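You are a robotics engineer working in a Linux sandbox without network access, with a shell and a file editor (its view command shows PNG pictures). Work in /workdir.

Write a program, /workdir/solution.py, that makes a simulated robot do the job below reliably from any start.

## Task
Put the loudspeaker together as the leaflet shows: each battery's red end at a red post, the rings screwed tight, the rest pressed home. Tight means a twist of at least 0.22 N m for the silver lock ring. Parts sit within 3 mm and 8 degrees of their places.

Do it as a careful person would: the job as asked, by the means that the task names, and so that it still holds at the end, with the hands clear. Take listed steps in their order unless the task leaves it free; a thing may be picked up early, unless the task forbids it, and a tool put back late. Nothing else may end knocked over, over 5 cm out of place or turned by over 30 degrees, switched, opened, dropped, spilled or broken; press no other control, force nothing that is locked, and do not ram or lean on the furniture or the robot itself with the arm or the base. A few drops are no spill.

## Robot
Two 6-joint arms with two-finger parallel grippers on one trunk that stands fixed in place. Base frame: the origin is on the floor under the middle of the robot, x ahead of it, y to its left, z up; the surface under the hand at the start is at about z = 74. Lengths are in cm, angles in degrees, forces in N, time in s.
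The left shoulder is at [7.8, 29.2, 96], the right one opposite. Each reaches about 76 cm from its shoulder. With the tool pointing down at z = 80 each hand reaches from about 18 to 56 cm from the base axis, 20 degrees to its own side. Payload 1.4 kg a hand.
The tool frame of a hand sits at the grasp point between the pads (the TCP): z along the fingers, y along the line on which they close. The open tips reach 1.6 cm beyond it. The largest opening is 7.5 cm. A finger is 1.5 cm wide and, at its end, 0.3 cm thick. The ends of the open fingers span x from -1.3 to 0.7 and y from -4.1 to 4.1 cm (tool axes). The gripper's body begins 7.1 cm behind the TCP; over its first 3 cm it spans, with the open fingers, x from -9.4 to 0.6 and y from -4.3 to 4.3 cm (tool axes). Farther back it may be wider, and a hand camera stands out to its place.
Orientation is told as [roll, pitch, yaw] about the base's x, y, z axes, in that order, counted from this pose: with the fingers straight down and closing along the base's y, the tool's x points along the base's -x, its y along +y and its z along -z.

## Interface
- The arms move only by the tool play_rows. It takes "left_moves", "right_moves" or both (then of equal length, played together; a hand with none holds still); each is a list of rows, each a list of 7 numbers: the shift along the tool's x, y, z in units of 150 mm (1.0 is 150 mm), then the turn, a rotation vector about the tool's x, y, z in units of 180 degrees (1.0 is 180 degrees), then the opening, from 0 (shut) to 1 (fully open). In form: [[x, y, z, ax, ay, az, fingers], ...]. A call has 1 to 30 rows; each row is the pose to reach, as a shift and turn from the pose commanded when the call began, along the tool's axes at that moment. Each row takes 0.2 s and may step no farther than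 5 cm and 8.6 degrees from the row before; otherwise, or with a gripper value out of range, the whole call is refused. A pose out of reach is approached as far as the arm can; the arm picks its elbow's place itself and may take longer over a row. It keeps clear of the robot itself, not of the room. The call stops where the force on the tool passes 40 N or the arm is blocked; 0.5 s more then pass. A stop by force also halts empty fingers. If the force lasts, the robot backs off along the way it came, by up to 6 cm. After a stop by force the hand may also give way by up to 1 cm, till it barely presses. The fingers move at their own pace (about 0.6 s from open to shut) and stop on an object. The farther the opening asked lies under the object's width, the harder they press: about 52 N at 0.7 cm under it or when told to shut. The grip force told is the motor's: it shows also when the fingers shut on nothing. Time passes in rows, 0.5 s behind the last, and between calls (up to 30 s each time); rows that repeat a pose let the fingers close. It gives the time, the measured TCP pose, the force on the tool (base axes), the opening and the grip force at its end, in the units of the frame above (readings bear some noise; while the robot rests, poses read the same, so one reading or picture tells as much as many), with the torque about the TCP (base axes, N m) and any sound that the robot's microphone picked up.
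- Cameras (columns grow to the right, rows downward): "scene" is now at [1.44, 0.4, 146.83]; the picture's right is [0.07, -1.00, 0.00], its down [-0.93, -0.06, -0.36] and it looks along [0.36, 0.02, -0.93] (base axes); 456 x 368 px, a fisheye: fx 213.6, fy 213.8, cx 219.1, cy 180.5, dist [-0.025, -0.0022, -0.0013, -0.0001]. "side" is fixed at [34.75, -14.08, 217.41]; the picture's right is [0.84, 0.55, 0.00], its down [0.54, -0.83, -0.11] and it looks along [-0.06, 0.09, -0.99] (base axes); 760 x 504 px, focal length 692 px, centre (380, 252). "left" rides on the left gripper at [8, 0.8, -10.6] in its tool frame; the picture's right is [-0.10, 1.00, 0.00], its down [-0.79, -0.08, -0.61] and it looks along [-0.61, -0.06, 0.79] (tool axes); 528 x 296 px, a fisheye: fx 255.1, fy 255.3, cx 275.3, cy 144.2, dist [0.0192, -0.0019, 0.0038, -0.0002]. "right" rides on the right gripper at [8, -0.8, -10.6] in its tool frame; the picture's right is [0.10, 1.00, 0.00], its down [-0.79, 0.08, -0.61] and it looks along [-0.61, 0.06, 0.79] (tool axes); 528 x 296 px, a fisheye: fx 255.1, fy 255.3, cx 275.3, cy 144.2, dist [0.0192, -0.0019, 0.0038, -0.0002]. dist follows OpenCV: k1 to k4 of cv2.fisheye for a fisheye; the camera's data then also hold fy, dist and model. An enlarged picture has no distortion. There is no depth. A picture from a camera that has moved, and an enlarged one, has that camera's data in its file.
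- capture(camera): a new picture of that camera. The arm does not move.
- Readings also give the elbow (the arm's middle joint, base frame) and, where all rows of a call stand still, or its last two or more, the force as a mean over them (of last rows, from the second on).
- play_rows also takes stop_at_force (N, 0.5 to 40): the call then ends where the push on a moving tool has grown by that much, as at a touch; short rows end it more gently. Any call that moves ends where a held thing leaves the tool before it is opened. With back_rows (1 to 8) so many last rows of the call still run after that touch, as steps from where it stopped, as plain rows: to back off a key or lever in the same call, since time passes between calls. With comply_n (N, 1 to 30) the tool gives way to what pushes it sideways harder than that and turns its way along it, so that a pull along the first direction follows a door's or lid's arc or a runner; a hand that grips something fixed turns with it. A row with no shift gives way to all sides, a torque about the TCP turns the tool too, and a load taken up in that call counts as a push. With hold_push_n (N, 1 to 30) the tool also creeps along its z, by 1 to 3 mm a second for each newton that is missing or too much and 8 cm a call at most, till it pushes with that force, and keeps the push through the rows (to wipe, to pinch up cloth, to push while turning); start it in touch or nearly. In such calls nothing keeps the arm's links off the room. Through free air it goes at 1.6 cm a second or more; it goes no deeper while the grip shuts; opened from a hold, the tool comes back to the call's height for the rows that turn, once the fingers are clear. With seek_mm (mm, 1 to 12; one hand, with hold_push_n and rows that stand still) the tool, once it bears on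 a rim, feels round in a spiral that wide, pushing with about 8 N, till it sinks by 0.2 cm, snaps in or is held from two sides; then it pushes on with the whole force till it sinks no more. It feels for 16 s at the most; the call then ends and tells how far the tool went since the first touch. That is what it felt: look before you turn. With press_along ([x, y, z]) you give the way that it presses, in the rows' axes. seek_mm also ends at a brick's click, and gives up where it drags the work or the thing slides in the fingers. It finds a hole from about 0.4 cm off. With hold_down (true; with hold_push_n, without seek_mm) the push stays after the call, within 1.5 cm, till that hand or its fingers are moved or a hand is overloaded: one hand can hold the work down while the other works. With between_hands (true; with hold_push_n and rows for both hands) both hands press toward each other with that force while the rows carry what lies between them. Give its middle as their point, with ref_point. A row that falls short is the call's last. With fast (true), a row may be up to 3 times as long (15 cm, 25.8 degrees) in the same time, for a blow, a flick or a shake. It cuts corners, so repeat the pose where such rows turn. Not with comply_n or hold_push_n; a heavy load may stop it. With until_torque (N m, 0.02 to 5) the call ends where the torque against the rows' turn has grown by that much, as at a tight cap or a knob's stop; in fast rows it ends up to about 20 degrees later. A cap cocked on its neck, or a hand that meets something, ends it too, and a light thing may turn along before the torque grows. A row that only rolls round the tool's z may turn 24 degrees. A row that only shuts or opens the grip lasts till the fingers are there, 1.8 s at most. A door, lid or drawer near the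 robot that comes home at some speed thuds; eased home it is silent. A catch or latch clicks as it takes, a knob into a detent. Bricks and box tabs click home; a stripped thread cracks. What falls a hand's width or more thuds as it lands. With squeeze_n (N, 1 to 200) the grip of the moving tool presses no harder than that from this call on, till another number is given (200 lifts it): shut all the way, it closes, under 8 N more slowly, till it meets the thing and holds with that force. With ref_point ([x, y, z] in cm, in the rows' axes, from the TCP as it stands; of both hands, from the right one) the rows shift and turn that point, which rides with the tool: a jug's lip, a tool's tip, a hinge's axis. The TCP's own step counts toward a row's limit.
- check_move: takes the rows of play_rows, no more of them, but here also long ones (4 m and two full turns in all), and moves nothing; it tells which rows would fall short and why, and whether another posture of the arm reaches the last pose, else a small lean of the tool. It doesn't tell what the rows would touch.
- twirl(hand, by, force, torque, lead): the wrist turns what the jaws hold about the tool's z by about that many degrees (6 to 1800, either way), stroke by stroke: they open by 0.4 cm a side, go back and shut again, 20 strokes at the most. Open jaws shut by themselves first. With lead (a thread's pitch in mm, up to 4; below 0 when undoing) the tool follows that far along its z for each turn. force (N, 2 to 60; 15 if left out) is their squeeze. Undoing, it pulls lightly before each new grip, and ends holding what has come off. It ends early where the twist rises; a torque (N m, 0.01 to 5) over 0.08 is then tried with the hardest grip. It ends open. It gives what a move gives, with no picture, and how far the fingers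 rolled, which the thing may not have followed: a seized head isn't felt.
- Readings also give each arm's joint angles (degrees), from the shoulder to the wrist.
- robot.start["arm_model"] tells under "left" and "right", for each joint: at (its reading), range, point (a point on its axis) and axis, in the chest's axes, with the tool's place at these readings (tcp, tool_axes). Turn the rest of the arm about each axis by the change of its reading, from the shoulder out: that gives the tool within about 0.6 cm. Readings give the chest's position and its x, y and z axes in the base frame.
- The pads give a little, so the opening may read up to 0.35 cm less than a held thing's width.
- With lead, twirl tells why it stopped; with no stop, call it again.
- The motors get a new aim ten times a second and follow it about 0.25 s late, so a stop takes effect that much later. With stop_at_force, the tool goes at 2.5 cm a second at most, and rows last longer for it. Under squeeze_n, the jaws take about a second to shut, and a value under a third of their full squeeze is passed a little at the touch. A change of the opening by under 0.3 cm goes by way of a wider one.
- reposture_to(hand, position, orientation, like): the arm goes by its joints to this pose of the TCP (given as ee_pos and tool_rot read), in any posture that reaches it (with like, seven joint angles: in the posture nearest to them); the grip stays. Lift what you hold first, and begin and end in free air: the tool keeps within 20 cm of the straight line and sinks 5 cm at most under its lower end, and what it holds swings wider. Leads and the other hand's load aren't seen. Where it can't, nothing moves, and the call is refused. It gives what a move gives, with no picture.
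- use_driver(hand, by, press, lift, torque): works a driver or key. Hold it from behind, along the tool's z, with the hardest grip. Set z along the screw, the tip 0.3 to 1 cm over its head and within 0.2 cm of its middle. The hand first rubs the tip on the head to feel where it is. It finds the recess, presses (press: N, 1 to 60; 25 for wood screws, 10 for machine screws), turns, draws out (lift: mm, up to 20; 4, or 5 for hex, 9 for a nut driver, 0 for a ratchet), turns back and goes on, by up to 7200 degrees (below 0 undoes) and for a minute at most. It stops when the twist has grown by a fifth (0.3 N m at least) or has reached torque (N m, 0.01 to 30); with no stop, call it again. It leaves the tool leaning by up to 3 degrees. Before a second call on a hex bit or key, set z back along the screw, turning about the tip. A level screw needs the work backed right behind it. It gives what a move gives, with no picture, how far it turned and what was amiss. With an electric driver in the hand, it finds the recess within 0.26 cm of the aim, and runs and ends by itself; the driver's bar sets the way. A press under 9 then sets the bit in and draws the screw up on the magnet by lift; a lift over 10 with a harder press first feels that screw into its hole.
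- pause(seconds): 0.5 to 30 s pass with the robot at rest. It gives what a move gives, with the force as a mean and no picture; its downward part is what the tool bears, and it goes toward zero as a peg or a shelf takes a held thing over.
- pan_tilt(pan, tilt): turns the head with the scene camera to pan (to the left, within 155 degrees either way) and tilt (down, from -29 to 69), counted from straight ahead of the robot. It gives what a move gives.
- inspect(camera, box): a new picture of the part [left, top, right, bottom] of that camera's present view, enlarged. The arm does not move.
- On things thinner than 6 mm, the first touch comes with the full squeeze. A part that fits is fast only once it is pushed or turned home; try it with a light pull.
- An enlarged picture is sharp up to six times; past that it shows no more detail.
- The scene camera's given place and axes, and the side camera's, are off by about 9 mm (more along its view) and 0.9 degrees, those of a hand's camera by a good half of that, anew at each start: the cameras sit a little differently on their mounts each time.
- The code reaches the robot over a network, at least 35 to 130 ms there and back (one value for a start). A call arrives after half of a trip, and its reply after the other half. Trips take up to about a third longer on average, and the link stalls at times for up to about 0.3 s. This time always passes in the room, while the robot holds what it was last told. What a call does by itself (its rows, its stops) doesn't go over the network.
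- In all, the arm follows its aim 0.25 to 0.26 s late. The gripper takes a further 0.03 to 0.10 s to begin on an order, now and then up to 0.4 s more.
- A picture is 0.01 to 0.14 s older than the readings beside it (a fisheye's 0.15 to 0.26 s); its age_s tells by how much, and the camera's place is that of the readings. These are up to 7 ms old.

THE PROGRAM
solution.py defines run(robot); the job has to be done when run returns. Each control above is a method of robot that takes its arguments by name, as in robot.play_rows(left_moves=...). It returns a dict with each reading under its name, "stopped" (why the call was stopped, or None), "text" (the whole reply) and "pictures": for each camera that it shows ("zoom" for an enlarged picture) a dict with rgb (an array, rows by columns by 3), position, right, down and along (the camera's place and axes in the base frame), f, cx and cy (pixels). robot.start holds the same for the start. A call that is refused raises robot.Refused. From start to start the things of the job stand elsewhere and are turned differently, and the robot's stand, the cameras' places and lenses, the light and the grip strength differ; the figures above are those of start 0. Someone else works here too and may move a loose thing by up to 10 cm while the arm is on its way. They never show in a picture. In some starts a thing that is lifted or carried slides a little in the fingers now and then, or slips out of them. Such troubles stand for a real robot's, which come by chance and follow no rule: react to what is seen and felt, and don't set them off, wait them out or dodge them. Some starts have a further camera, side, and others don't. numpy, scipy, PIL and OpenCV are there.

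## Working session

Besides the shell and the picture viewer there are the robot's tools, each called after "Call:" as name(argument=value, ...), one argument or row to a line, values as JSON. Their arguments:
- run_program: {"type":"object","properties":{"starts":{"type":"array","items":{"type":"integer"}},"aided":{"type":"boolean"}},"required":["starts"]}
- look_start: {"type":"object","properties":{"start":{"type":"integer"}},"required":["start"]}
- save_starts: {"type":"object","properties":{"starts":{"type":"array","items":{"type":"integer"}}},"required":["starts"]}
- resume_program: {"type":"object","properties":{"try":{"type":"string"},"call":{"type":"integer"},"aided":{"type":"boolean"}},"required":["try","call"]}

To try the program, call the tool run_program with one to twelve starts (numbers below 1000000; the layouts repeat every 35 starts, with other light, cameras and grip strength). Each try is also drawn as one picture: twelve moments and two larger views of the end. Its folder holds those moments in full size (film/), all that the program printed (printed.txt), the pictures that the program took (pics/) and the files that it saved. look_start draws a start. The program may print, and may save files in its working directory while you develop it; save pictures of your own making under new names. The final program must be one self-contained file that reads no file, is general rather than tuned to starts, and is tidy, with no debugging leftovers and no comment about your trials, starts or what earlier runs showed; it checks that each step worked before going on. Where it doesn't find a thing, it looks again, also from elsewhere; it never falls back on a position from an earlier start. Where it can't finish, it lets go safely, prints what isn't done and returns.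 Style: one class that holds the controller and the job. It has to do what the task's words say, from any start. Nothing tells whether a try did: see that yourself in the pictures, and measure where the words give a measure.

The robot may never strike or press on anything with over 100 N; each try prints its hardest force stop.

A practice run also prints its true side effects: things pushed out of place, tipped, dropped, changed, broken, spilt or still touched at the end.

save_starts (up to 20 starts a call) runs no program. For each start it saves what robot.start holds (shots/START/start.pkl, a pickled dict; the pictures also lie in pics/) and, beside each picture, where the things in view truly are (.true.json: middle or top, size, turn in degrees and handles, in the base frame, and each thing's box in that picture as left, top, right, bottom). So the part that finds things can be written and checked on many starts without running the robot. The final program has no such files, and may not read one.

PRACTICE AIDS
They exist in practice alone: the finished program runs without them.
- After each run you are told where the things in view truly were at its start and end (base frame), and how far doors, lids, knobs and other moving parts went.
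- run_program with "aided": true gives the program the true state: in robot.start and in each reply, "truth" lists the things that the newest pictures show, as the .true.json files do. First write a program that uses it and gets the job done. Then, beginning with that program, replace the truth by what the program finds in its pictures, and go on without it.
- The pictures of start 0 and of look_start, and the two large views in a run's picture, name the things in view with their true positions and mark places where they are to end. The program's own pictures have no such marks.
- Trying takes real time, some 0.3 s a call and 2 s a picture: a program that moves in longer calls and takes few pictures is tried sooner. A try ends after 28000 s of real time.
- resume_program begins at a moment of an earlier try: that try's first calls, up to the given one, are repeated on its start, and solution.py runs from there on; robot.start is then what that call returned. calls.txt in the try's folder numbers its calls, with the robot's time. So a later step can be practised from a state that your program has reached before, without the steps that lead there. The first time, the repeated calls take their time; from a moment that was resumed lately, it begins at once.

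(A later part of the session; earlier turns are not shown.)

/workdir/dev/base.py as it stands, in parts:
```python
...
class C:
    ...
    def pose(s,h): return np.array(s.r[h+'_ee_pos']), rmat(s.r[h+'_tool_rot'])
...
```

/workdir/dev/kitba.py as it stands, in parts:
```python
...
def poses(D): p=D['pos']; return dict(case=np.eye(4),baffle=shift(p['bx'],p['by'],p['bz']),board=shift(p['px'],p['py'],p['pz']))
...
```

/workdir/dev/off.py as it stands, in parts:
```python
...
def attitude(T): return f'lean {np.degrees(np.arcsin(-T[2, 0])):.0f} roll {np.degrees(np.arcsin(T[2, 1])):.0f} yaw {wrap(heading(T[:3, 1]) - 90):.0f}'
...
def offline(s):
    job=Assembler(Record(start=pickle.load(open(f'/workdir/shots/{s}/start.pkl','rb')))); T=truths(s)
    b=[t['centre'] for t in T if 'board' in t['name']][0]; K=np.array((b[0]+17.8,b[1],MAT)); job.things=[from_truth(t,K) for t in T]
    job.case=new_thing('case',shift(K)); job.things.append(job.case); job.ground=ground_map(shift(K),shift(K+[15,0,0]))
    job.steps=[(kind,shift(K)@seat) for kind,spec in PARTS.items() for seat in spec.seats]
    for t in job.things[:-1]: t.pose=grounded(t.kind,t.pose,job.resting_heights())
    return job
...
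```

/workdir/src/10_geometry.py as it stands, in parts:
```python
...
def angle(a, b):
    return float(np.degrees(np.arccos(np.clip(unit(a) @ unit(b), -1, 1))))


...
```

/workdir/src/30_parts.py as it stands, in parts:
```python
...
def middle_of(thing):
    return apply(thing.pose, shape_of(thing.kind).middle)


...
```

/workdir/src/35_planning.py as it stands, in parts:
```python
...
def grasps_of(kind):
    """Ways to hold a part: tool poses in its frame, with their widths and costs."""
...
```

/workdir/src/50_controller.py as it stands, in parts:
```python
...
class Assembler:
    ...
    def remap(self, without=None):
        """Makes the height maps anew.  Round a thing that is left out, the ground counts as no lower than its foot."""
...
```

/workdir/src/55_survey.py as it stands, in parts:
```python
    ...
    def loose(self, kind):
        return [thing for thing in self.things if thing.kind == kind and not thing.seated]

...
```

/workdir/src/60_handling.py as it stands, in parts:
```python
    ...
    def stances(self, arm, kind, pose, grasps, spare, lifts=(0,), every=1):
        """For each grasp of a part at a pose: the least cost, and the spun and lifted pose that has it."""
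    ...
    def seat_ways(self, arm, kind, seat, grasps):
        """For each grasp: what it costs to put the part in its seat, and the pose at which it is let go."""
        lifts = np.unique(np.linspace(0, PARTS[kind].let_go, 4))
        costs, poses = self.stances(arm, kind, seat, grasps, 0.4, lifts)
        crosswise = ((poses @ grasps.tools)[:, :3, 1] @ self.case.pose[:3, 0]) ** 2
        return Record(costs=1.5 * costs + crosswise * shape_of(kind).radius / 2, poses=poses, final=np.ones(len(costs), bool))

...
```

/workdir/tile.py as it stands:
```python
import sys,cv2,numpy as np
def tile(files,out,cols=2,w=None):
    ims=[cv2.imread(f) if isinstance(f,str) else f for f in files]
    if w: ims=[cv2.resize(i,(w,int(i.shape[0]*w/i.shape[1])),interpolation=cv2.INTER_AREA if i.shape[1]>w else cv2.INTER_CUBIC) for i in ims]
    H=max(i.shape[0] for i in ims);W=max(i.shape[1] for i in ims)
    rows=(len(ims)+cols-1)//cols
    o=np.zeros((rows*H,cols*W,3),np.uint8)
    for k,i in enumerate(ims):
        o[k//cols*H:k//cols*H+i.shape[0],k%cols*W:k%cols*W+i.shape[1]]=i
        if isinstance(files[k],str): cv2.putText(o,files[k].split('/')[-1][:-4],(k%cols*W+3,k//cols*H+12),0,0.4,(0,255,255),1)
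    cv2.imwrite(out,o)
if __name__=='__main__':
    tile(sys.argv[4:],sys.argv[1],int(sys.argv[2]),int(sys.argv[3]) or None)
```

```bash
cd /workdir && cat src/20_vision.py src/40_survey.py
```

```text
# ---------------------------------------------------------------- fitting models to pictures

JOG = np.array([0.25, 0.25, 0.25, 0.03, 0.03, 0.03])


def edge_source(bodies, screens=(), backdrop=GROUND):
    """A function that gives the visible edges for an eye, worked out anew only when the eye has moved."""
    known = []

    def edges_at(eye):
        if not known or length(eye - known[0]) > 0.02 * length(eye - apply(bodies[0][1], bodies[0][0].middle)):
            known[:] = eye, visible_edges(bodies, eye, screens, backdrop)
        return known[1]
    return edges_at


def make_view(rgb, f, centre, pose):
    """A pinhole picture; `pose` has the picture's right, down and along as its axes."""
    return Record(image=rgb.astype(np.float32), f=f, centre=np.array(centre, float), pose=pose,
                  usable=np.ones(rgb.shape[:2], np.float32), blurred={})


def view_of(picture):
    pose = shift(picture['position'])
    pose[:3, :3] = Rotation.from_matrix(np.c_[picture['right'], picture['down'], picture['along']]).as_matrix()
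    return make_view(picture['rgb'], picture['f'], (picture['cx'] - 0.5, picture['cy'] - 0.5), pose)


def seen_from(view, pose):
    """The same picture with another camera pose and a mask of its own."""
    return Record(**{**vars(view), 'pose': pose, 'usable': view.usable.copy()})


def zoom_box(lens, direction, half_angle, least):
    """The part of a fisheye's picture that lies round a direction given in the camera's axes."""
    size = np.array(lens['rgb'].shape[1::-1])
    middle = [lens['cx'], lens['cy']] + lens['f'] * np.radians(angle(direction, Z)) * unit(direction[:2])
    half = np.minimum(max(lens['f'] * half_angle, least / 2), size / 2)
    middle = middle.clip(half, size - half)
    return [int(edge) for edge in (*(middle - half), *(middle + half))]


def project(view, points):
    local = apply(inverse(view.pose), points)
    return view.f * local[..., :2] / local[..., 2:].clip(0.5) + view.centre


def sight_lines(view, pixels):
    flat = (np.asarray(pixels, float) - view.centre) / view.f
    return unit(np.concatenate([flat, np.ones_like(flat[..., :1])], -1) @ view.pose[:3, :3].T)


def sample(image, pixels, outside=None):
    """Bilinear samples at a 2-d array of pixels."""
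    border = cv2.BORDER_REPLICATE if outside is None else cv2.BORDER_CONSTANT
    return cv2.remap(image, pixels.astype(np.float32), None, cv2.INTER_LINEAR, borderMode=border,
                     borderValue=outside or 0)


def contrast_image(view, blur):
    """The picture blurred and on the contrast scale, worked out once for each blur."""
    blur = round(blur * 4) / 4
    if blur not in view.blurred:
        view.blurred[blur] = contrast_scale(cv2.GaussianBlur(view.image, (0, 0), blur))
    return view.blurred[blur]


def project_edges(view, edges):
    """The usable edge samples with their pixels and normals in the picture."""
    points, tangents, weights, _ = edges
    pixels = project(view, points)
    along = project(view, points + 0.01 * tangents) - pixels
    keep = sample(view.usable, pixels[None], 0)[0] > 0.99 if len(points) else np.zeros(0, bool)
    return keep, pixels[keep], unit(along[keep])[:, ::-1] * [1, -1], weights[keep]


def nearest_edges(image, pixels, normals, changes, reach):
    """Offset (px) and contrast of the likeliest picture edge along each normal."""
    steps = np.arange(-np.ceil(2 * reach) - 2, np.ceil(2 * reach) + 2.1, 0.5)
    lines = pixels[:, None] + steps[:, None] * normals[:, None]
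    aside = normals[:, None, ::-1] * [1.5, -1.5]
    colours = sum(sample(image, lines + k * aside) for k in (-1, 0, 1)) / 3
    change = colours[:, 2:] - colours[:, :-2]
    slope = np.sqrt(np.einsum('nkc,nkc->nk', change, change)) + 1e-6
    likeness = np.einsum('nkc,nc->nk', change, changes) / slope + ~changes.any(1, keepdims=True)
    slope *= (0.5 + 2.5 * likeness).clip(0.01, 1)
    before, here, after, steps = slope[:, :-2], slope[:, 1:-1], slope[:, 2:], steps[2:-2]
    merit = ((here >= before) & (here > after)) * here / (here + 0.08) * np.exp(-0.5 * (steps / reach) ** 2)
    best = np.arange(len(pixels)), merit.argmax(1)
    before, here, after = before[best], here[best], after[best]
    offset = steps[best[1]] + 0.25 * ((after - before) / (2 * here - before - after + 1e-6)).clip(-1, 1)
    return offset, here * (merit[best] > 0)


def fit_pose(view, edges_at, pose, spread, reach=0.15, pivot=(0, 0, 0), prior=None):
    """Moves a model till its edges lie on the picture's.

    `edges_at(eye)` gives the edge samples in the model's frame, `spread` the covariance of `prior`
    (shifts and turns about `pivot`, in the view's outer axes) and `reach` how far `pose` may be off.
    The result tells the pose, the share of the edges that were found and the information matrix.
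    """
    prior = pose if prior is None else prior
    stiffness = np.linalg.inv(spread)
    scale = view.f / length(apply(pose, pivot) - view.pose[:3, 3])
    result = Record(pose=pose, support=0.0, merit=0.0, share=0.0, information=0 * stiffness)
    reaches = np.geomspace(max(reach * scale, 2.0), 1.0, 4)
    for reach in np.r_[reaches, 1.0]:
        image = contrast_image(view, max(0.7, reach / 4))
        points, tangents, weights, changes = edges_at(apply(inverse(pose), view.pose[:3, 3]))
        for _ in range(3):
            edges = apply(pose, points), tangents @ pose[:3, :3].T, weights, changes
            keep, pixels, normals, lengths = project_edges(view, edges)
            if keep.sum() < 12:
                return result
            offset, contrast = nearest_edges(image, pixels, normals, changes[keep], reach)
            spots, centre = edges[0][keep], apply(pose, pivot)
            local = apply(inverse(view.pose), spots)
            pull = np.c_[normals, -np.sum(normals * local[:, :2], 1) / local[:, 2]] * view.f / local[:, 2:]
            pull = pull @ view.pose[:3, :3].T
            jacobian = np.c_[pull, np.cross(spots - centre, pull)]
            strength = contrast ** 2 / (contrast ** 2 + 0.04 ** 2)
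            drift = motion_between(pivot, prior, pose)
            step = np.zeros(6)
            for _ in range(4):
                agree = 1 / (1 + ((offset - jacobian @ step) / (0.7 * reach)) ** 2)
                weighted = jacobian.T * (lengths * strength * agree ** 2 * 3 / reach ** 2)
                step = np.linalg.solve(weighted @ jacobian + stiffness, weighted @ offset - stiffness @ drift)
            pose = motion_about(centre, step) @ pose
    support = float(strength / (1 + (offset / 1.5) ** 4) @ lengths / lengths.sum())
    return Record(pose=pose, support=support, merit=support - 0.05 * np.log(1 + drift @ stiffness @ drift / 6),
                  share=float(lengths.sum() / weights.sum()), information=weighted @ jacobian)


def best_fit(view, edges_at, starts, spread, reach, pivot, prior, enough=0.8):
    """The best fit from several starts; while it is not good enough, it is jogged and tried again."""
    fit = max((fit_pose(view, edges_at, start, spread, reach, pivot, prior) for start in starts), key=lambda fit: fit.merit)
    for jog in np.random.default_rng(0).normal(size=(6, 6)):
        if 0.35 < fit.support < enough:
            start = motion_about(apply(fit.pose, pivot), jog * np.minimum(np.sqrt(np.diag(spread)), JOG)) @ fit.pose
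            fit = max(fit, fit_pose(view, edges_at, start, spread, reach, pivot, prior), key=lambda fit: fit.merit)
    return fit


def look_at(view, point, radius, step):
    """The view turned to face `point` and resampled to `step` cm a pixel there."""
    line = point - view.pose[:3, 3]
    pose = placed(swing(view.pose[:3, 2], line) @ view.pose, view.pose[:3, 3])
    half = int(radius / step)
    patch = make_view(np.zeros((2 * half + 1,) * 2 + (3,)), length(line) / step, (half, half), pose)
    grid = np.stack(np.meshgrid(*[np.arange(2 * half + 1)] * 2), -1)
    pixels = project(view, pose[:3, 3] + 10 * sight_lines(patch, grid))
    patch.image = sample(cv2.GaussianBlur(view.image, (0, 0), max(0.3, 0.4 * view.f / patch.f)), pixels)
    patch.usable = sample(view.usable, pixels, 0)
    return patch


def edge_maps(patch):
    """How strongly each pixel looks like an edge: for eight lines of the normal, then for 16 ways to the light."""
    image = contrast_image(patch, 0.7)
    dx, dy = (cv2.Sobel(image, cv2.CV_32F, k, 1 - k) / 8 for k in (1, 0))
    maps = np.empty((3, 8) + image.shape[:2], np.float32)
    for k, bearing in enumerate(np.arange(8, dtype=np.float32) * np.pi / 8):
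        across = dx * np.cos(bearing) + dy * np.sin(bearing)
        along = np.linalg.norm(dy * np.cos(bearing) - dx * np.sin(bearing), axis=2)
        rise = across.sum(2) / np.sqrt(np.float32(3))
        for kind, (slope, half) in enumerate([(np.linalg.norm(across, axis=2), 0.05), (rise, 0.12), (-rise, 0.12)]):
            slope = (slope - 0.7 * along).clip(0)
            slope = cv2.GaussianBlur(slope / (slope + half), (0, 0), 0.6)
            maps[kind, k] = np.where(patch.usable > 0.99, slope - 0.6 * cv2.blur(slope, (9, 9)), 0.05) * (1 + (kind > 0))
    return maps.reshape(24, *image.shape[:2])


def slide(maps, layers, pixels, weights, margin):
    """The weighted sum of maps[layer] under a set of pixels, for every shift up to `margin`."""
    size = 2 * margin + 1
    x, y = (np.rint(pixels).astype(int) - margin).clip(0, maps.shape[1] - size).T
    windows = np.lib.stride_tricks.sliding_window_view(maps, (size, size), (1, 2))
    return np.tensordot(weights.astype(np.float32), windows[layers, y, x], 1)


def slide_edges(patch, maps, edges, margin):
    """Mean edge response of a model for every shift of its picture."""
    points, tangents, weights, changes = edges
    skip = len(points) // 500 + 1
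    pixels = project(patch, points[::skip])
    along = project(patch, points[::skip] + 0.01 * tangents[::skip]) - pixels
    bearing, rise = np.rint(np.arctan2(-along[:, 0], along[:, 1]) * 8 / np.pi).astype(int), changes[::skip].sum(1)
    layers = np.where(np.abs(rise) > 1.2, 8 + (bearing + 8 * (rise < 0)) % 16, bearing % 8)
    return slide(maps, layers, pixels, weights[::skip] / weights[::skip].sum(), margin)


def moved_edges(edges_at, pose, eye):
    points, tangents, weights, changes = edges_at(apply(inverse(pose), eye))
    return apply(pose, points), tangents @ pose[:3, :3].T, weights, changes


def search_pose(view, edges_at, poses, pivot, radius, doubt, step):
    """The best of some poses, each also swung about the camera by up to `doubt` cm at the pivot."""
    eye = view.pose[:3, 3]
    patch = look_at(view, apply(poses[0], pivot), radius + doubt, step)
    maps, margin = edge_maps(patch), int(doubt / step)
    found = []
    for pose in poses:
        scores = slide_edges(patch, maps, moved_edges(edges_at, pose, eye), margin)
        row, column = np.unravel_index(scores.argmax(), scores.shape)
        line = sight_lines(patch, patch.centre + [column - margin, row - margin])
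        found.append((scores.max(), shift(eye) @ swing(patch.pose[:3, 2], line) @ shift(-eye) @ pose))
    return [pose for _, pose in sorted(found, key=lambda item: -item[0])]


# ---------------------------------------------------------------- recognising parts

HUES = {TEAL: (185, 22, 0.22), BLUE: (227, 16, 0.1), PURPLE: (265, 18, 0.22), RED: (2, 12, 0.38),
        ORANGE: (25, 11, 0.3), YELLOW: (48, 11, 0.42)}
CLEAREST_FIRST = 'baffle', 'battery', 'bumper', 'board', 'grille', 'woofer', 'ring', 'knob', 'tweeter', 'tube'
PLATFORM = box_corners((5, 16.9), (-44, 44), (80, 85.4))
STEP = 0.25
PLAN_GRID = np.stack(np.meshgrid(np.arange(12, 88, STEP), np.arange(-62, 62, STEP), [MAT + 0.4], indexing='ij'), -1)[:, :, 0]


def balance(view, case):
    """The gains that give the mat round the case its usual colour in a view."""
    spots = [(x, y, 0) for x in range(-14, 7) for y in range(-20, 21) if abs(x) > 4 or abs(y) > 13]
    pixels = project(view, apply(case, spots))[None]
    colours = sample(view.image, pixels)[sample(view.usable, pixels, 0) > 0.99]
    level = np.median(colours / colours.sum(1, keepdims=True), 0) * np.percentile(colours.sum(1), 70)
    return (PALETTE[GROUND] / level).astype(np.float32)


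def colour_maps(image, with_glare=True):
    """For each colour of the palette, where a balanced picture shows it."""
    hue, saturation, value = cv2.split(cv2.cvtColor(image, cv2.COLOR_RGB2HSV))
    maps = np.zeros((len(PALETTE),) + hue.shape, np.float32)
    for colour, (middle, half, least) in HUES.items():
        maps[colour] = (np.abs(wrap(hue - middle)) < half) & (saturation > least)
    glare = ((value - 225) / 25).clip(0, 0.7) * (saturation < 0.3)
    plain = 1 - maps.max(0) * (value > 50) * (saturation > 0.33)
    maps = np.maximum(maps, glare * with_glare)
    maps[DARK] = ((140 - value) / 40).clip(0, 1) * plain - (1 - plain) * (value > 110)
    maps[LIGHT], maps[METAL] = plain * (value / 80).clip(0, 1), plain
    return maps


def slide_colours(patch, maps, shape, pose, margin):
    """The share of a model's picture that has the right colour, for every shift of it."""
    half = shape.radius * patch.f / length(apply(pose, shape.middle) - patch.pose[:3, 3])
    steps = np.linspace(-half, half, 26)
    pixels = np.stack(np.meshgrid(steps, steps), -1).reshape(-1, 2) + project(patch, apply(pose, shape.middle))
    into = inverse(pose)
    colours = cast(shape, apply(into, patch.pose[:3, 3]), sight_lines(patch, pixels) @ into[:3, :3].T)
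    pixels, colours = pixels[colours != AIR], colours[colours != AIR]
    weights = np.where(colours == METAL, 0.3, 1) / np.sqrt(np.bincount(colours)[colours])
    return slide(maps, colours, pixels, weights / weights.sum(), margin)


def resting_poses(kind, step=None):
    """The ways in which a part can lie on a flat top, with its middle at the origin."""
    spec, shape = PARTS[kind], shape_of(kind)
    return [turn(Z, bearing) @ turn(X, tilt) @ shift(-shape.middle) for tilt in spec.rests
            for bearing in range(0, 360 if tilt % 180 else 360 // len(spec.spins), step or min(15, int(45 / shape.radius)))]


def tilted(kind, pose, axis, degrees):
    return motion_about(apply(pose, shape_of(kind).middle), np.r_[0, 0, 0, unit(axis) * np.radians(degrees)]) @ pose


def leanings(kind, pose, degrees):
    return [tilted(kind, pose, turn(Z, bearing)[:3, 0], degrees) for bearing in range(0, 360, 90)]


def grounded(kind, pose, heights, direction=-Z):
    """The pose moved along a direction as far as the part can go without sinking into a height map."""
    poses = np.array([shift(direction * distance) @ pose for distance in np.arange(7, -9, -0.04)])
    points = shape_of(kind).points
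    return poses[(gaps(heights, poses, points[::len(points) // 600 + 1]) > -0.02).argmax()]


def unevenness(kind, pose, heights):
    return np.ptp(heights[cells_of(apply(pose, shape_of(kind).specks))])


def part_edges(kind, pose, others, backdrop=GROUND):
    """The edge source of a part at about this pose among other things."""
    shape, middle = shape_of(kind), apply(pose, shape_of(kind).middle)
    screens = [(shape_of(t.kind), inverse(pose) @ t.pose) for t in others
               if length(middle_of(t) - middle) < shape_of(t.kind).radius + shape.radius + 1]
    return edge_source([(shape, np.eye(4))], screens, backdrop)


def judged(view, kind, fit):
    """A fit with the share of the right colours added to its merit."""
    shape = shape_of(kind)
    patch = look_at(view, apply(fit.pose, shape.middle), shape.radius + 0.3, shape.radius / 30)
    maps = np.where(patch.usable > 0.99, colour_maps(patch.image), 0.5)
    fit.colour = float(slide_colours(patch, maps, shape, fit.pose, 0)[0, 0])
    fit.merit += 0.5 * (fit.colour - 1) - 0.3 * max(0.0, 0.6 - fit.share)
    return fit


def likely_poses(view, kind, poses, doubt, others, count):
    """The few unlike poses that match a picture best, each swung about the camera by up to `doubt` cm."""
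    shape, eye = shape_of(kind), view.pose[:3, 3]
    step = 0.06 + shape.radius / 80
    patch = look_at(view, apply(poses[0], shape.middle), shape.radius + doubt + 1, step)
    edges, margin = edge_maps(patch), int(doubt / step)
    colours = np.where(patch.usable > 0.99, colour_maps(patch.image), np.float32(0.3))
    found = []
    for pose in poses:
        scores = slide_edges(patch, edges, moved_edges(part_edges(kind, pose, others), pose, eye), margin)
        scores += 0.3 * slide_colours(patch, colours, shape, pose, margin)
        row, column = np.unravel_index(scores.argmax(), scores.shape)
        line = sight_lines(patch, patch.centre + [column - margin, row - margin])
        found.append((scores.max(), shift(eye) @ swing(patch.pose[:3, 2], line) @ shift(-eye) @ pose))
    kept = []
    for _, pose in sorted(found, key=lambda item: -item[0]):
        new_rest = all(abs(pose[2, 2] - other[2, 2]) > 0.2 for other in kept)
        if new_rest or (len(kept) < count and all(apart(pose, other)[1] > 25 for other in kept)):
            kept.append(pose)
    return kept


def oddness(kind, pose):
    """What it counts against a pose that the part is not in its usual attitude."""
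    return 0.05 * round(abs(angle(pose[:3, 2], Z) - PARTS[kind].rests[0]) / 100 + 0.1)


def recognise(view, kind, point, doubt, heights, others):
    """The best fit of a part that rests somewhere near a point."""
    shape, sight = shape_of(kind), unit(point - view.pose[:3, 3])

    def refined(pose, tilt, enough=0.0):
        pose, spread = grounded(kind, pose, heights, sight), covariance(0.4, (tilt, tilt, 8))
        fit = best_fit(view, part_edges(kind, pose, others), [pose], spread, 0.25, shape.middle, pose, enough)
        fit.pose, fit.tilt = grounded(kind, fit.pose, heights, sight), tilt
        fit.merit -= oddness(kind, fit.pose)
        return judged(view, kind, fit)

    poses = [shift(point) @ pose for pose in resting_poses(kind)]
    fits = [refined(pose, 1.5) for pose in likely_poses(view, kind, poses, doubt, others, 3)]
    for fit in sorted(fits, key=lambda fit: -fit.merit)[:2]:
        if fit.merit > 0.25 and unevenness(kind, fit.pose, widened(heights, 0.4)) > 0.3:
            leaning = likely_poses(view, kind, leanings(kind, fit.pose, min(20, 70 / shape.radius)), 0.6, others, 2)
            fits += [refined(pose, 10) for pose in [fit.pose, *leaning]]
    fits += [refined(fit.pose, fit.tilt, 0.85) for fit in sorted(fits, key=lambda fit: -fit.merit)[:2] if fit.merit > 0.45]
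    return max(fits, key=lambda fit: fit.merit)


def inset(view, point):
    """How far a point lies inside a picture, in pixels."""
    pixel = project(view, point)
    return np.minimum(pixel, np.array(view.usable.shape[::-1]) - pixel).min(-1)


def plan_view(views):
    """The bench as seen from straight above, and where it is in view."""
    image, best = np.zeros(PLAN_GRID.shape, np.float32), np.zeros(PLAN_GRID.shape[:2])
    for view in views:
        pixels = project(view, PLAN_GRID)
        merit = inset(view, PLAN_GRID) * (sample(view.usable, pixels, 0) > 0.99)
        image[merit > best] = sample(cv2.GaussianBlur(view.image, (0, 0), 0.8), pixels)[merit > best]
        best = np.maximum(best, merit)
    return image, best > 0


def peaks(values, radius, count):
    """The points of the plan view at which values form the clearest spots of about this radius."""
    sigma = 0.6 * radius / STEP
    xx, yy, xy = (ndimage.gaussian_filter(values.astype(np.float32), sigma, order) for order in ((2, 0), (0, 2), (1, 1)))
    spots = -(xx + yy) / 2 - 0.9 * np.hypot((xx - yy) / 2, xy)
    tops = np.argwhere((spots == ndimage.maximum_filter(spots, int(3 * sigma))) & (spots > 0.03 * spots.max()))
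    return [PLAN_GRID[tuple(top)] for top in tops[np.argsort(-spots[tuple(tops.T)])][:count]]


def likely_places(views, kind, allowed):
    """Where the part's colours show, or for a colourless part, where there are curved edges."""
    image, seen = plan_view(views)
    marks = PARTS[kind].marks
    if marks:
        values = sum(colour_maps(image, False)[mark].clip(0) * (0.3 if mark == DARK else 1) for mark in marks)
        values = ndimage.median_filter(values, min(9, int(0.55 * shape_of(kind).radius / STEP)))
    else:
        values = np.sqrt(cv2.cornerMinEigenVal(contrast_scale(image).mean(2), 5).clip(0))
        seen = ndimage.binary_erosion(seen, iterations=4)
    return peaks(values * seen * allowed, 0.7 * shape_of(kind).radius, 10)


def leaflet_foot(views, case):
    """The frame, x pointing away, of the dark line on which the leaflet leans behind the case."""
    grey = contrast_scale(plan_view(views)[0]).mean(2)
    ridge = np.minimum(np.roll(grey, 3, 0), np.roll(grey, -3, 0)) - grey
    yaws = np.arange(-15, 15.1, 0.5)
    lines = [case @ shift(x, 0, 0) @ turn(Z, yaw) for x in np.arange(10, 26, STEP) for yaw in yaws]

    def darkness(lines, spots):
        points = np.array([apply(line, np.outer(spots, Y)) for line in lines])
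        return sample(ridge, ((points - PLAN_GRID[0, 0]) / STEP)[..., 1::-1])

    strength = np.percentile(darkness(lines, np.arange(-12, 12.1)), 35, axis=1)
    near = (strength >= 0.6 * strength.max()).argmax()
    line = lines[near + strength[near:near + 3 * len(yaws)].argmax()]
    lines = [line @ shift(0, y, 0) for y in range(-14, 15)]
    return lines[darkness(lines, np.arange(-LEAFLET, LEAFLET)).clip(0, strength.max()).mean(1).argmax()]


def ground_map(case, leaflet):
    """Heights of the table and of what is fixed round the jig: mat, part stands, trays and leaflet."""
    cells = np.stack(np.meshgrid(*map(np.arange, MAP_SIZE), indexing='ij'), -1)
    points = np.dstack([(cells + 0.5) * CELL + MAP_CORNER, np.zeros(MAP_SIZE)])
    x, y, _ = np.moveaxis(apply(inverse(case), points), -1, 0)
    ground = np.full(MAP_SIZE, TABLE, np.float32)
    for (near, far), (inner, outer), top in FIXTURES:
        ground[(x > near) & (x < far) & (np.abs(y) >= inner) & (np.abs(y) < outer)] = MAT + top
    behind, aside, _ = np.moveaxis(apply(inverse(leaflet), points), -1, 0)
    return np.maximum(ground, (TABLE + (3 * behind + 1).clip(0, 30)) * (np.abs(aside) < LEAFLET + 1.5)).astype(np.float32)
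```

```bash
cd /workdir && cat dev/debug.py dev/off.py dev/t5.py dev/brief.sh dev/sub.py; ls runs
```

```text
# ======== development only
import time, pickle, os
np.set_printoptions(precision=2, suppress=True, linewidth=200)
DBG = Record(keys=set(), n=0, truth=[], t=0, t0=time.time(), calls=0, pics=[], cpu=time.process_time())
def say(*a): print(f'[{DBG.calls} {DBG.t:.0f}s]', *a, flush=True)
class Spy:
    def __init__(s, robot):
        s.r = robot; s.Refused = robot.Refused; s.start = dict(robot.start)
        if 'left_ee_pos' not in s.start: s.start.update(robot.pause(seconds=.5))
        s.start['pictures'] = dict(s.start.get('pictures') or {})
        for c in ('left', 'right', 'scene'):
            if c not in s.start['pictures']: s.start['pictures'].update(robot.capture(camera=c)['pictures'])
    def __getattr__(s, name):
        def call(**k):
            r = getattr(s.r, name)(**k); DBG.calls += 1; DBG.t = r.get('t', DBG.t); DBG.last = r
            if r.get('truth'): DBG.truth = r['truth']
            if name == 'inspect': DBG.pic = r['pictures']['zoom']
            for line in r['text'].split('\n'):
                if any(w in line for w in ('heard', 'out of reach', 'stopped in')): say('  !!', line[:250])
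            for key in r:
                if key not in DBG.keys: DBG.keys.add(key); pass
                if 'sound' in key and r[key]: say('  !! sound', r[key])
            return r
        return call
def overlay(view, edges_at, pose, tag):
    im = (255 * (view.image[..., ::-1].clip(0, 255) / 255) ** .7).astype(np.uint8).copy()
    im[view.usable < .5] //= 2
    e = moved_edges(edges_at, pose, view.pose[:3, 3]); keep, px, n, w = project_edges(view, e)
    for u in px[::2]: cv2.circle(im, (int(u[0] * 16), int(u[1] * 16)), 8, (0, 0, 255), -1, cv2.LINE_AA, 4)
    cv2.putText(im, tag, (3, 14), 0, .5, (0, 255, 255)); return im
_fit = fit_pose; FITS = []
def fit_pose(view, edges_at, *a, **k):
    r = _fit(view, edges_at, *a, **k); FITS.append((r, view, edges_at)); return r
def watch(name, text):
    old = getattr(Assembler, name)
    def new(self, *a, **k):
        FITS.clear(); before = text(self, None, *a, **k)
        out = old(self, *a, **k); line = text(self, (before, out), *a, **k)
        if FITS:
            r, view, edges_at = max(FITS, key=lambda f: f[0].merit); DBG.n += 1
            line = f'#{DBG.n} sup {r.support:.2f}/{r.seen:.0f}/{len(FITS)} ' + line
            cv2.imwrite(f'f{DBG.n:03d}.jpg', overlay(view, edges_at, r.pose, f'{DBG.n} c{DBG.calls} {name} {r.support:.2f}')); FITS.clear()
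        if line: say(name, line)
        return out
    setattr(Assembler, name, new)
def deg(six): return np.r_[six[:3], np.degrees(six[3:])]
def truth_of(kind, near):
    c = [t for t in DBG.truth if kind in t['name']]
    return min(c, key=lambda t: length(np.array(t['centre']) - near)) if c else None
watch('calibrate_mount', lambda s, o, arm: arm.mount if o is None else f'{arm.name} {arm.mount[:3, 3]}')
watch('fix_on_kit', lambda s, o, arm, *a: true_tool(arm) if o is None else f'{arm.name} jump {deg(motion_between((0, 0, 1.5), o[0], true_tool(arm)))}')
watch('fix_in_hand', lambda s, o, arm, *a: arm.held.grip if o is None else f'{arm.held.kind} w {arm.width} F {arm.squeeze} change {deg(motion_between(shape_of(arm.held.kind).middle, o[0], arm.held.grip))}')
watch('fix_on_thing', lambda s, o, arm, t, *a: inverse(true_tool(arm)) @ t.pose if o is None else
      f'{t.kind} rel change {deg(motion_between(shape_of(t.kind).middle, o[0], inverse(true_tool(arm)) @ t.pose))} at {middle_of(t)} tilt {angle(t.pose[:3, 2], Z):.0f}')
def _obs(s, o, arm, seat):
    if o is None: return
    c = apply(seat, shape_of(arm.held.kind).middle); t = truth_of(arm.held.kind, c)
    return f'OFF {deg(o[1])} ' + (f"truth {np.array(t['centre']) - c} tilt {t['tilt']} yaw {t['yaw']}" if t else '') + f" Fread {DBG.force.get(arm.name + '_ft_force')}"
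watch('observe', _obs)
_note = Assembler.note
def note(self, reply): DBG.force = reply; return _note(self, reply)
Assembler.note = note
watch('settle', lambda s, o, arm, goal, *a, **k: DBG.calls if o is None else f'{DBG.calls - o[0]} calls {o[1]} err {deg(motion_between(a[3] if len(a) > 3 else (0, 0, 1.5), goal, true_tool(arm)))}')
watch('bear', lambda s, o, arm, goal, point, force, *a: None if o is None else f'{force} N {"SWAY" * (len(a) > 1)} h {o[1][0]:.2f} off {deg(motion_between(point, goal, true_tool(arm)))} Fread {DBG.force.get(arm.name + "_ft_force")} w {arm.width}')
VERBOSE = True
def attitude(T): return f'lean {np.degrees(np.arcsin(-T[2, 0])):.0f} roll {np.degrees(np.arcsin(T[2, 1])):.0f} yaw {heading(T[:3, 1]) - 90:.0f}'
import pickle,json,time,sys,glob
for f in sorted(glob.glob('/workdir/src/[1-8]*.py')):
    pass
exec(compile(''.join(open(f).read() for f in sorted(glob.glob('/workdir/src/*.py'))),'solution.py','exec'))
np.set_printoptions(precision=2,suppress=True,linewidth=170)
sys.path.insert(0,'/workdir')
from tile import tile
def from_truth(t,K):
    kind=t['name'].split()[-1]; s=shape_of(kind); c=np.array(t['centre'])
    if kind=='battery': R=turn(Z,t['yaw'])@turn(Y,90)
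    elif kind in('board','baffle'): R=turn(Z,t['yaw']+90)
    else:
        R=turn(Z,t['yaw']+90*(kind=='bumper')); d=c-K; out=np.array([np.sign(d[0]+7),0,0]) if abs(d[0]+7)-14.5>abs(d[1])-30 else np.array([0,np.sign(d[1]),0])
        R=R@turn(X,t['tilt']) if kind=='bumper' and t['tilt']>60 else turn(np.cross(Z,out),t['tilt'])@R
    return new_thing(kind,shift(c)@R@shift(-s.middle),covariance(.3,3))
def attitude(T): return f'lean {np.degrees(np.arcsin(-T[2, 0])):.0f} roll {np.degrees(np.arcsin(T[2, 1])):.0f} yaw {wrap(heading(T[:3, 1]) - 90):.0f}'
def truths(s):
    th={}
    for f in glob.glob(f'/workdir/shots/{s}/pics/*.true.json'):
        for t in json.load(open(f))['things']: th[(t['name'],tuple(t['centre']))]=t
    return list(th.values())
def offline(s):
    job=Assembler(Record(start=pickle.load(open(f'/workdir/shots/{s}/start.pkl','rb')))); T=truths(s)
    b=[t['centre'] for t in T if 'board' in t['name']][0]; K=np.array((b[0]+17.8,b[1],MAT)); job.things=[from_truth(t,K) for t in T]
    job.case=new_thing('case',shift(K)); job.things.append(job.case); job.ground=ground_map(shift(K),shift(K+[15,0,0]))
    job.steps=[(kind,shift(K)@seat) for kind,spec in PARTS.items() for seat in spec.seats]
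    for t in job.things[:-1]: t.pose=grounded(t.kind,t.pose,job.resting_heights())
    return job
def draw(view,items,s=1.5,gamma=.7,text=''):
    im=cv2.resize((255*(view.image[...,::-1].clip(0,255)/255)**gamma).astype(np.uint8),None,fx=s,fy=s,interpolation=cv2.INTER_CUBIC)
    for k,(edges_at,pose) in enumerate(items):
        e=moved_edges(edges_at,pose,view.pose[:3,3]); keep,px,n,w=project_edges(view,e)
        for u in (px+.5)*s-.5: cv2.circle(im,(int(u[0]*16),int(u[1]*16)),8,[(0,0,255),(0,255,0),(255,0,255),(0,255,255)][k%4],-1,cv2.LINE_AA,4)
    cv2.putText(im,text,(3,14),0,.5,(0,255,255))
    return im
# plans (with detours) for every step of some starts, from true poses
exec(open('dev/off.py').read())
for s in map(int,sys.argv[1:]):
    job=offline(s); out=[]
    for kind,seat in job.steps:
        t0=time.time(); txt=kind[:4]
        try:
            for k in range(5):
                p=job.choose(kind,seat,0); t=p.thing; txt+=f' {p.arm.name[0]}{p.cost:.0f}'
                if p.final: break
                txt+=f'>({angle(p.place[:3,2],Z):.0f})'
                rest=min(resting_poses(kind,5),key=lambda r:angle(r[:3,2],p.place[:3,2])+(angle(r[:3,0],p.place[:3,0]) if len(PARTS[kind].spins)<3 else 0))
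                t.pose=grounded(kind,shift(apply(p.place,shape_of(kind).middle))@rest,job.ground)
        except Setback as e: txt+=' FAIL'; t=job.loose(kind)[0]
        t.seated=True; t.pose=seat; out.append(txt+(f' [{time.time()-t0:.0f}s]' if time.time()-t0>6 else ''))
    print(s,round(job.case.pose[0,3]),' | '.join(out),flush=True)
#!/bin/sh
# brief.sh RUN [from] [to] : condensed log
f=/workdir/runs/$1/log.txt; [ -f $f ] || f=/workdir/runs/$1/printed.txt
awk -v a=${2:-0} -v b=${3:-99999} '{n=substr($1,2)+0} n>=a && n<=b' $f | grep -v "fix_in_hand\|fix_on_kit\|calibrate" | sed 's/ Fread \[[^]]*\]//; s/  */ /g; s/\[ /[/g; s/ [0-9]*s\]/]/; s/ tilt [0-9]* yaw.*//; s/off \[\([^ ]* [^ ]*\) [^]]*\] w.*/off \1/; s/\(settle [0-9]*\) calls [0-9]* err \[\([^ ]* [^ ]* [^ ]*\).*/\1 \2/; s/observe OFF/obs/; s/\([ []-*\)0\./\1./g' | cut -c1-${W:-130}
def sub(f,a,b,n=1):
    f='/workdir/'+f; s=open(f).read(); assert a in s,(f,a); open(f,'w').write(s.replace(a,b,n))
def between(f,a,b,new):
    f='/workdir/'+f; s=open(f).read(); i=s.index(a); j=s.index(b,i) if b else len(s); open(f,'w').write(s[:i]+new+s[j:])
002_start1
003_start0
004_start0
005_start7
006_start7
007_start0
007_start10
007_start4
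007_start7
008_start10
009_start11
009_start7
010_start11
010_start7
011_start11
011_start7
012_start0
012_start11
012_start19
012_start5
013_start0
013_start11
014_start11
015_start10
015_start11
015_start13
015_start15
015_start18
015_start19
015_start4
015_start5
015_start6
015_start7
```

```bash
cd /workdir && export OMP_NUM_THREADS=1 OPENBLAS_NUM_THREADS=1 && cat > dev/t6.py <<'EOF'
exec(open('dev/off.py').read())
s=int(sys.argv[1]); job=offline(s)
print('case',job.case.pose[:3,3])
for kind,seat in job.steps:
    if kind in sys.argv[2:]:
        grasps=grasps_of(kind)
        for t in job.loose(kind):
            job.remap(without=t)
            print(kind,'at',middle_of(t),'tilt',round(angle(t.pose[:3,2],Z)), 'grasps',len(grasps.tools))
            for arm in job.arms:
                way=job.seat_ways(arm,kind,seat,grasps)
                pk,ps=job.stances(arm,kind,t.pose,grasps,1.2)
                i=way.costs.argmin(); j=pk.argmin()
                print('  ',arm.name,'seat n',np.isfinite(way.costs).sum(),f'{way.costs.min():.1f}',attitude(way.poses[i]@grasps.tools[i]),'lift',(way.poses[i]-seat)[2,3].round(2),'| pick n',np.isfinite(pk).sum(),f'{pk.min():.1f}',attitude(ps[j]@grasps.tools[j]),'| both',np.isfinite(pk+way.costs).sum())
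    t=job.loose(kind)[0]; t.seated=True; t.pose=seat
EOF
time python3 dev/t6.py 1 tweeter tube bumper
```

```text
case [57.2  0.2 75.1]
tweeter at [32.1  28.3  74.94] tilt 180 grasps 1292
   left seat n 8 11.6 lean 30 roll 0 yaw -70 lift 0.5 | pick n 46 0.6 lean 12 roll 0 yaw 45 | both 0
   right seat n 40 4.9 lean 42 roll 0 yaw 60 lift 0.0 | pick n 9 2.7 lean 42 roll 0 yaw 55 | both 0
tweeter at [66.3  -3.6  74.94] tilt 0 grasps 1292
   left seat n 8 11.6 lean 30 roll 0 yaw -70 lift 0.5 | pick n 0 inf lean 0 roll 0 yaw 98 | both 0
   right seat n 40 4.9 lean 42 roll 0 yaw 60 lift 0.0 | pick n 0 inf lean 0 roll 0 yaw 98 | both 0
tweeter at [66.3  -3.6  74.94] tilt 0 grasps 1292
   left seat n 40 4.9 lean 42 roll 0 yaw -60 lift 0.0 | pick n 0 inf lean 0 roll 0 yaw 98 | both 0
   right seat n 7 12.1 lean 30 roll 0 yaw 70 lift 0.5 | pick n 0 inf lean 0 roll 0 yaw 98 | both 0
tube at [69.6  -2.6  74.94] tilt 81 grasps 1292
   left seat n 46 4.8 lean 36 roll 0 yaw -20 lift 0.0 | pick n 0 inf lean 80 roll -4 yaw -1 | both 0
   right seat n 45 4.9 lean 36 roll 0 yaw 20 lift 0.0 | pick n 0 inf lean 80 roll -4 yaw -1 | both 0
bumper at [ 67.2 -11.7  75.6] tilt 0 grasps 4104
   left seat n 304 5.4 lean 36 roll 0 yaw -90 lift 0.0 | pick n 0 inf lean 0 roll 0 yaw -110 | both 0
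   right seat n 31 11.8 lean 54 roll 0 yaw -0 lift 1.0 | pick n 3 10.6 lean 54 roll 0 yaw 70 | both 3
bumper at [ 61.8 -21.8  76.7] tilt 0 grasps 4104
   left seat n 304 5.4 lean 36 roll 0 yaw -90 lift 0.0 | pick n 0 inf lean 0 roll 0 yaw 115 | both 0
   right seat n 31 11.8 lean 54 roll 0 yaw -0 lift 1.0 | pick n 90 0.5 lean 24 roll 0 yaw 25 | both 0
bumper at [ 61.8 -21.8  76.7] tilt 0 grasps 4104
   left seat n 29 11.6 lean 54 roll 0 yaw -0 lift 1.0 | pick n 0 inf lean 0 roll 0 yaw 115 | both 0
   right seat n 297 5.3 lean 36 roll 0 yaw 90 lift 0.0 | pick n 90 0.5 lean 24 roll 0 yaw 25 | both 80
real	0m6.337s
user	0m5.396s
sys	0m0.852s
```

```bash
cd /workdir && export OMP_NUM_THREADS=1 OPENBLAS_NUM_THREADS=1 && cat > dev/t7.py <<'EOF'
exec(open('dev/off.py').read())
for s in map(int,sys.argv[1:]):
  job=offline(s); K=job.case.pose[:3,3]; out=[]
  def best(t):
    job.remap(without=t); g=grasps_of(t.kind)
    return min(job.stances(arm,t.kind,t.pose,g,1.2)[0].min() for arm in job.arms)
  early={id(t):best(t) for t in job.things if not t.seated}
  for kind,seat in job.steps:
    L=job.loose(kind); c=[best(t) for t in L]; t=L[int(np.argmin(c))]
    m=middle_of(t); r=min(np.hypot(m[0]-6,m[1]-30*k) for k in (1,-1))
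    if min(c)>8 or r>62: out.append(f'{kind} {m-K} r{r:.0f} tilt {angle(t.pose[:3,2],Z):.0f} early {early[id(t)]:.0f} late {min(c):.0f}')
    t.seated=True; t.pose=seat
  print(s,K[:2],'\n     '.join(out),flush=True)
EOF
(python3 dev/t7.py 0 1 2 3 4 5 6 7 8 9 > /tmp/a.txt & python3 dev/t7.py 10 11 12 13 14 15 16 17 18 19 > /tmp/b.txt; wait); cat /tmp/a.txt /tmp/b.txt
```

```text
0 [47.2  5.2] 
1 [57.2  0.2] tweeter [ 9.1  -3.8  -0.16] r66 tilt 0 early 5 late inf
     tube [12.4  -2.8  -0.16] r69 tilt 81 early inf late inf
     bumper [ 10.  -11.9   0.5] r64 tilt 0 early 6 late 8
2 [57.2  5.2] 
3 [62.2  0.2] ring [  8.5  -25.2    0.66] r65 tilt 18 early 7 late 3
     tweeter [10.5  28.   -0.16] r67 tilt 0 early 5 late 5
     tube [6.8 7.8 1.1] r67 tilt 0 early 3 late inf
     bumper [ 7.3 -8.8  1.6] r67 tilt 0 early 4 late 5
4 [57.2  0.2] bumper [  9.2  -13.3    1.16] r63 tilt 15 early 5 late 9
5 [47.2 -4.8] 
6 [47.2  0.2] 
7 [42.2  0.2] 
8 [57.2  5.2] grille [ 7.1 -9.3  0.5] r64 tilt 0 early 4 late inf
9 [52.2  5.2] knob [ 9.6  -4.4  -0.36] r63 tilt 0 early 4 late 6
10 [52.2  0.2] tweeter [10.8   3.8  -0.16] r63 tilt 0 early 2 late 4
11 [57.2  0.2] grille [8.2  5.6  0.26] r64 tilt 23 early 8 late 13
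     bumper [ 7.4 -7.2  1.6] r63 tilt 0 early 3 late 4
12 [47.2  5.2] battery [-24.    7.4  -0.2] r24 tilt 90 early 9 late 9
13 [62.2 10.2] woofer [ 9.5 10.5  0.2] r66 tilt 0 early 4 late 5
     bumper [10.9 25.8  0.5] r67 tilt 0 early inf late inf
14 [57.2 -4.8] bumper [ 11.1 -20.2  -0.3] r63 tilt 90 early inf late inf
15 [47.2 -4.8] 
16 [47.2 -4.8] 
17 [47.2 -9.8] 
18 [57.2 -4.8] bumper [9.3 8.6 0.5] r66 tilt 0 early 3 late 5
19 [57.2  5.2] 
```

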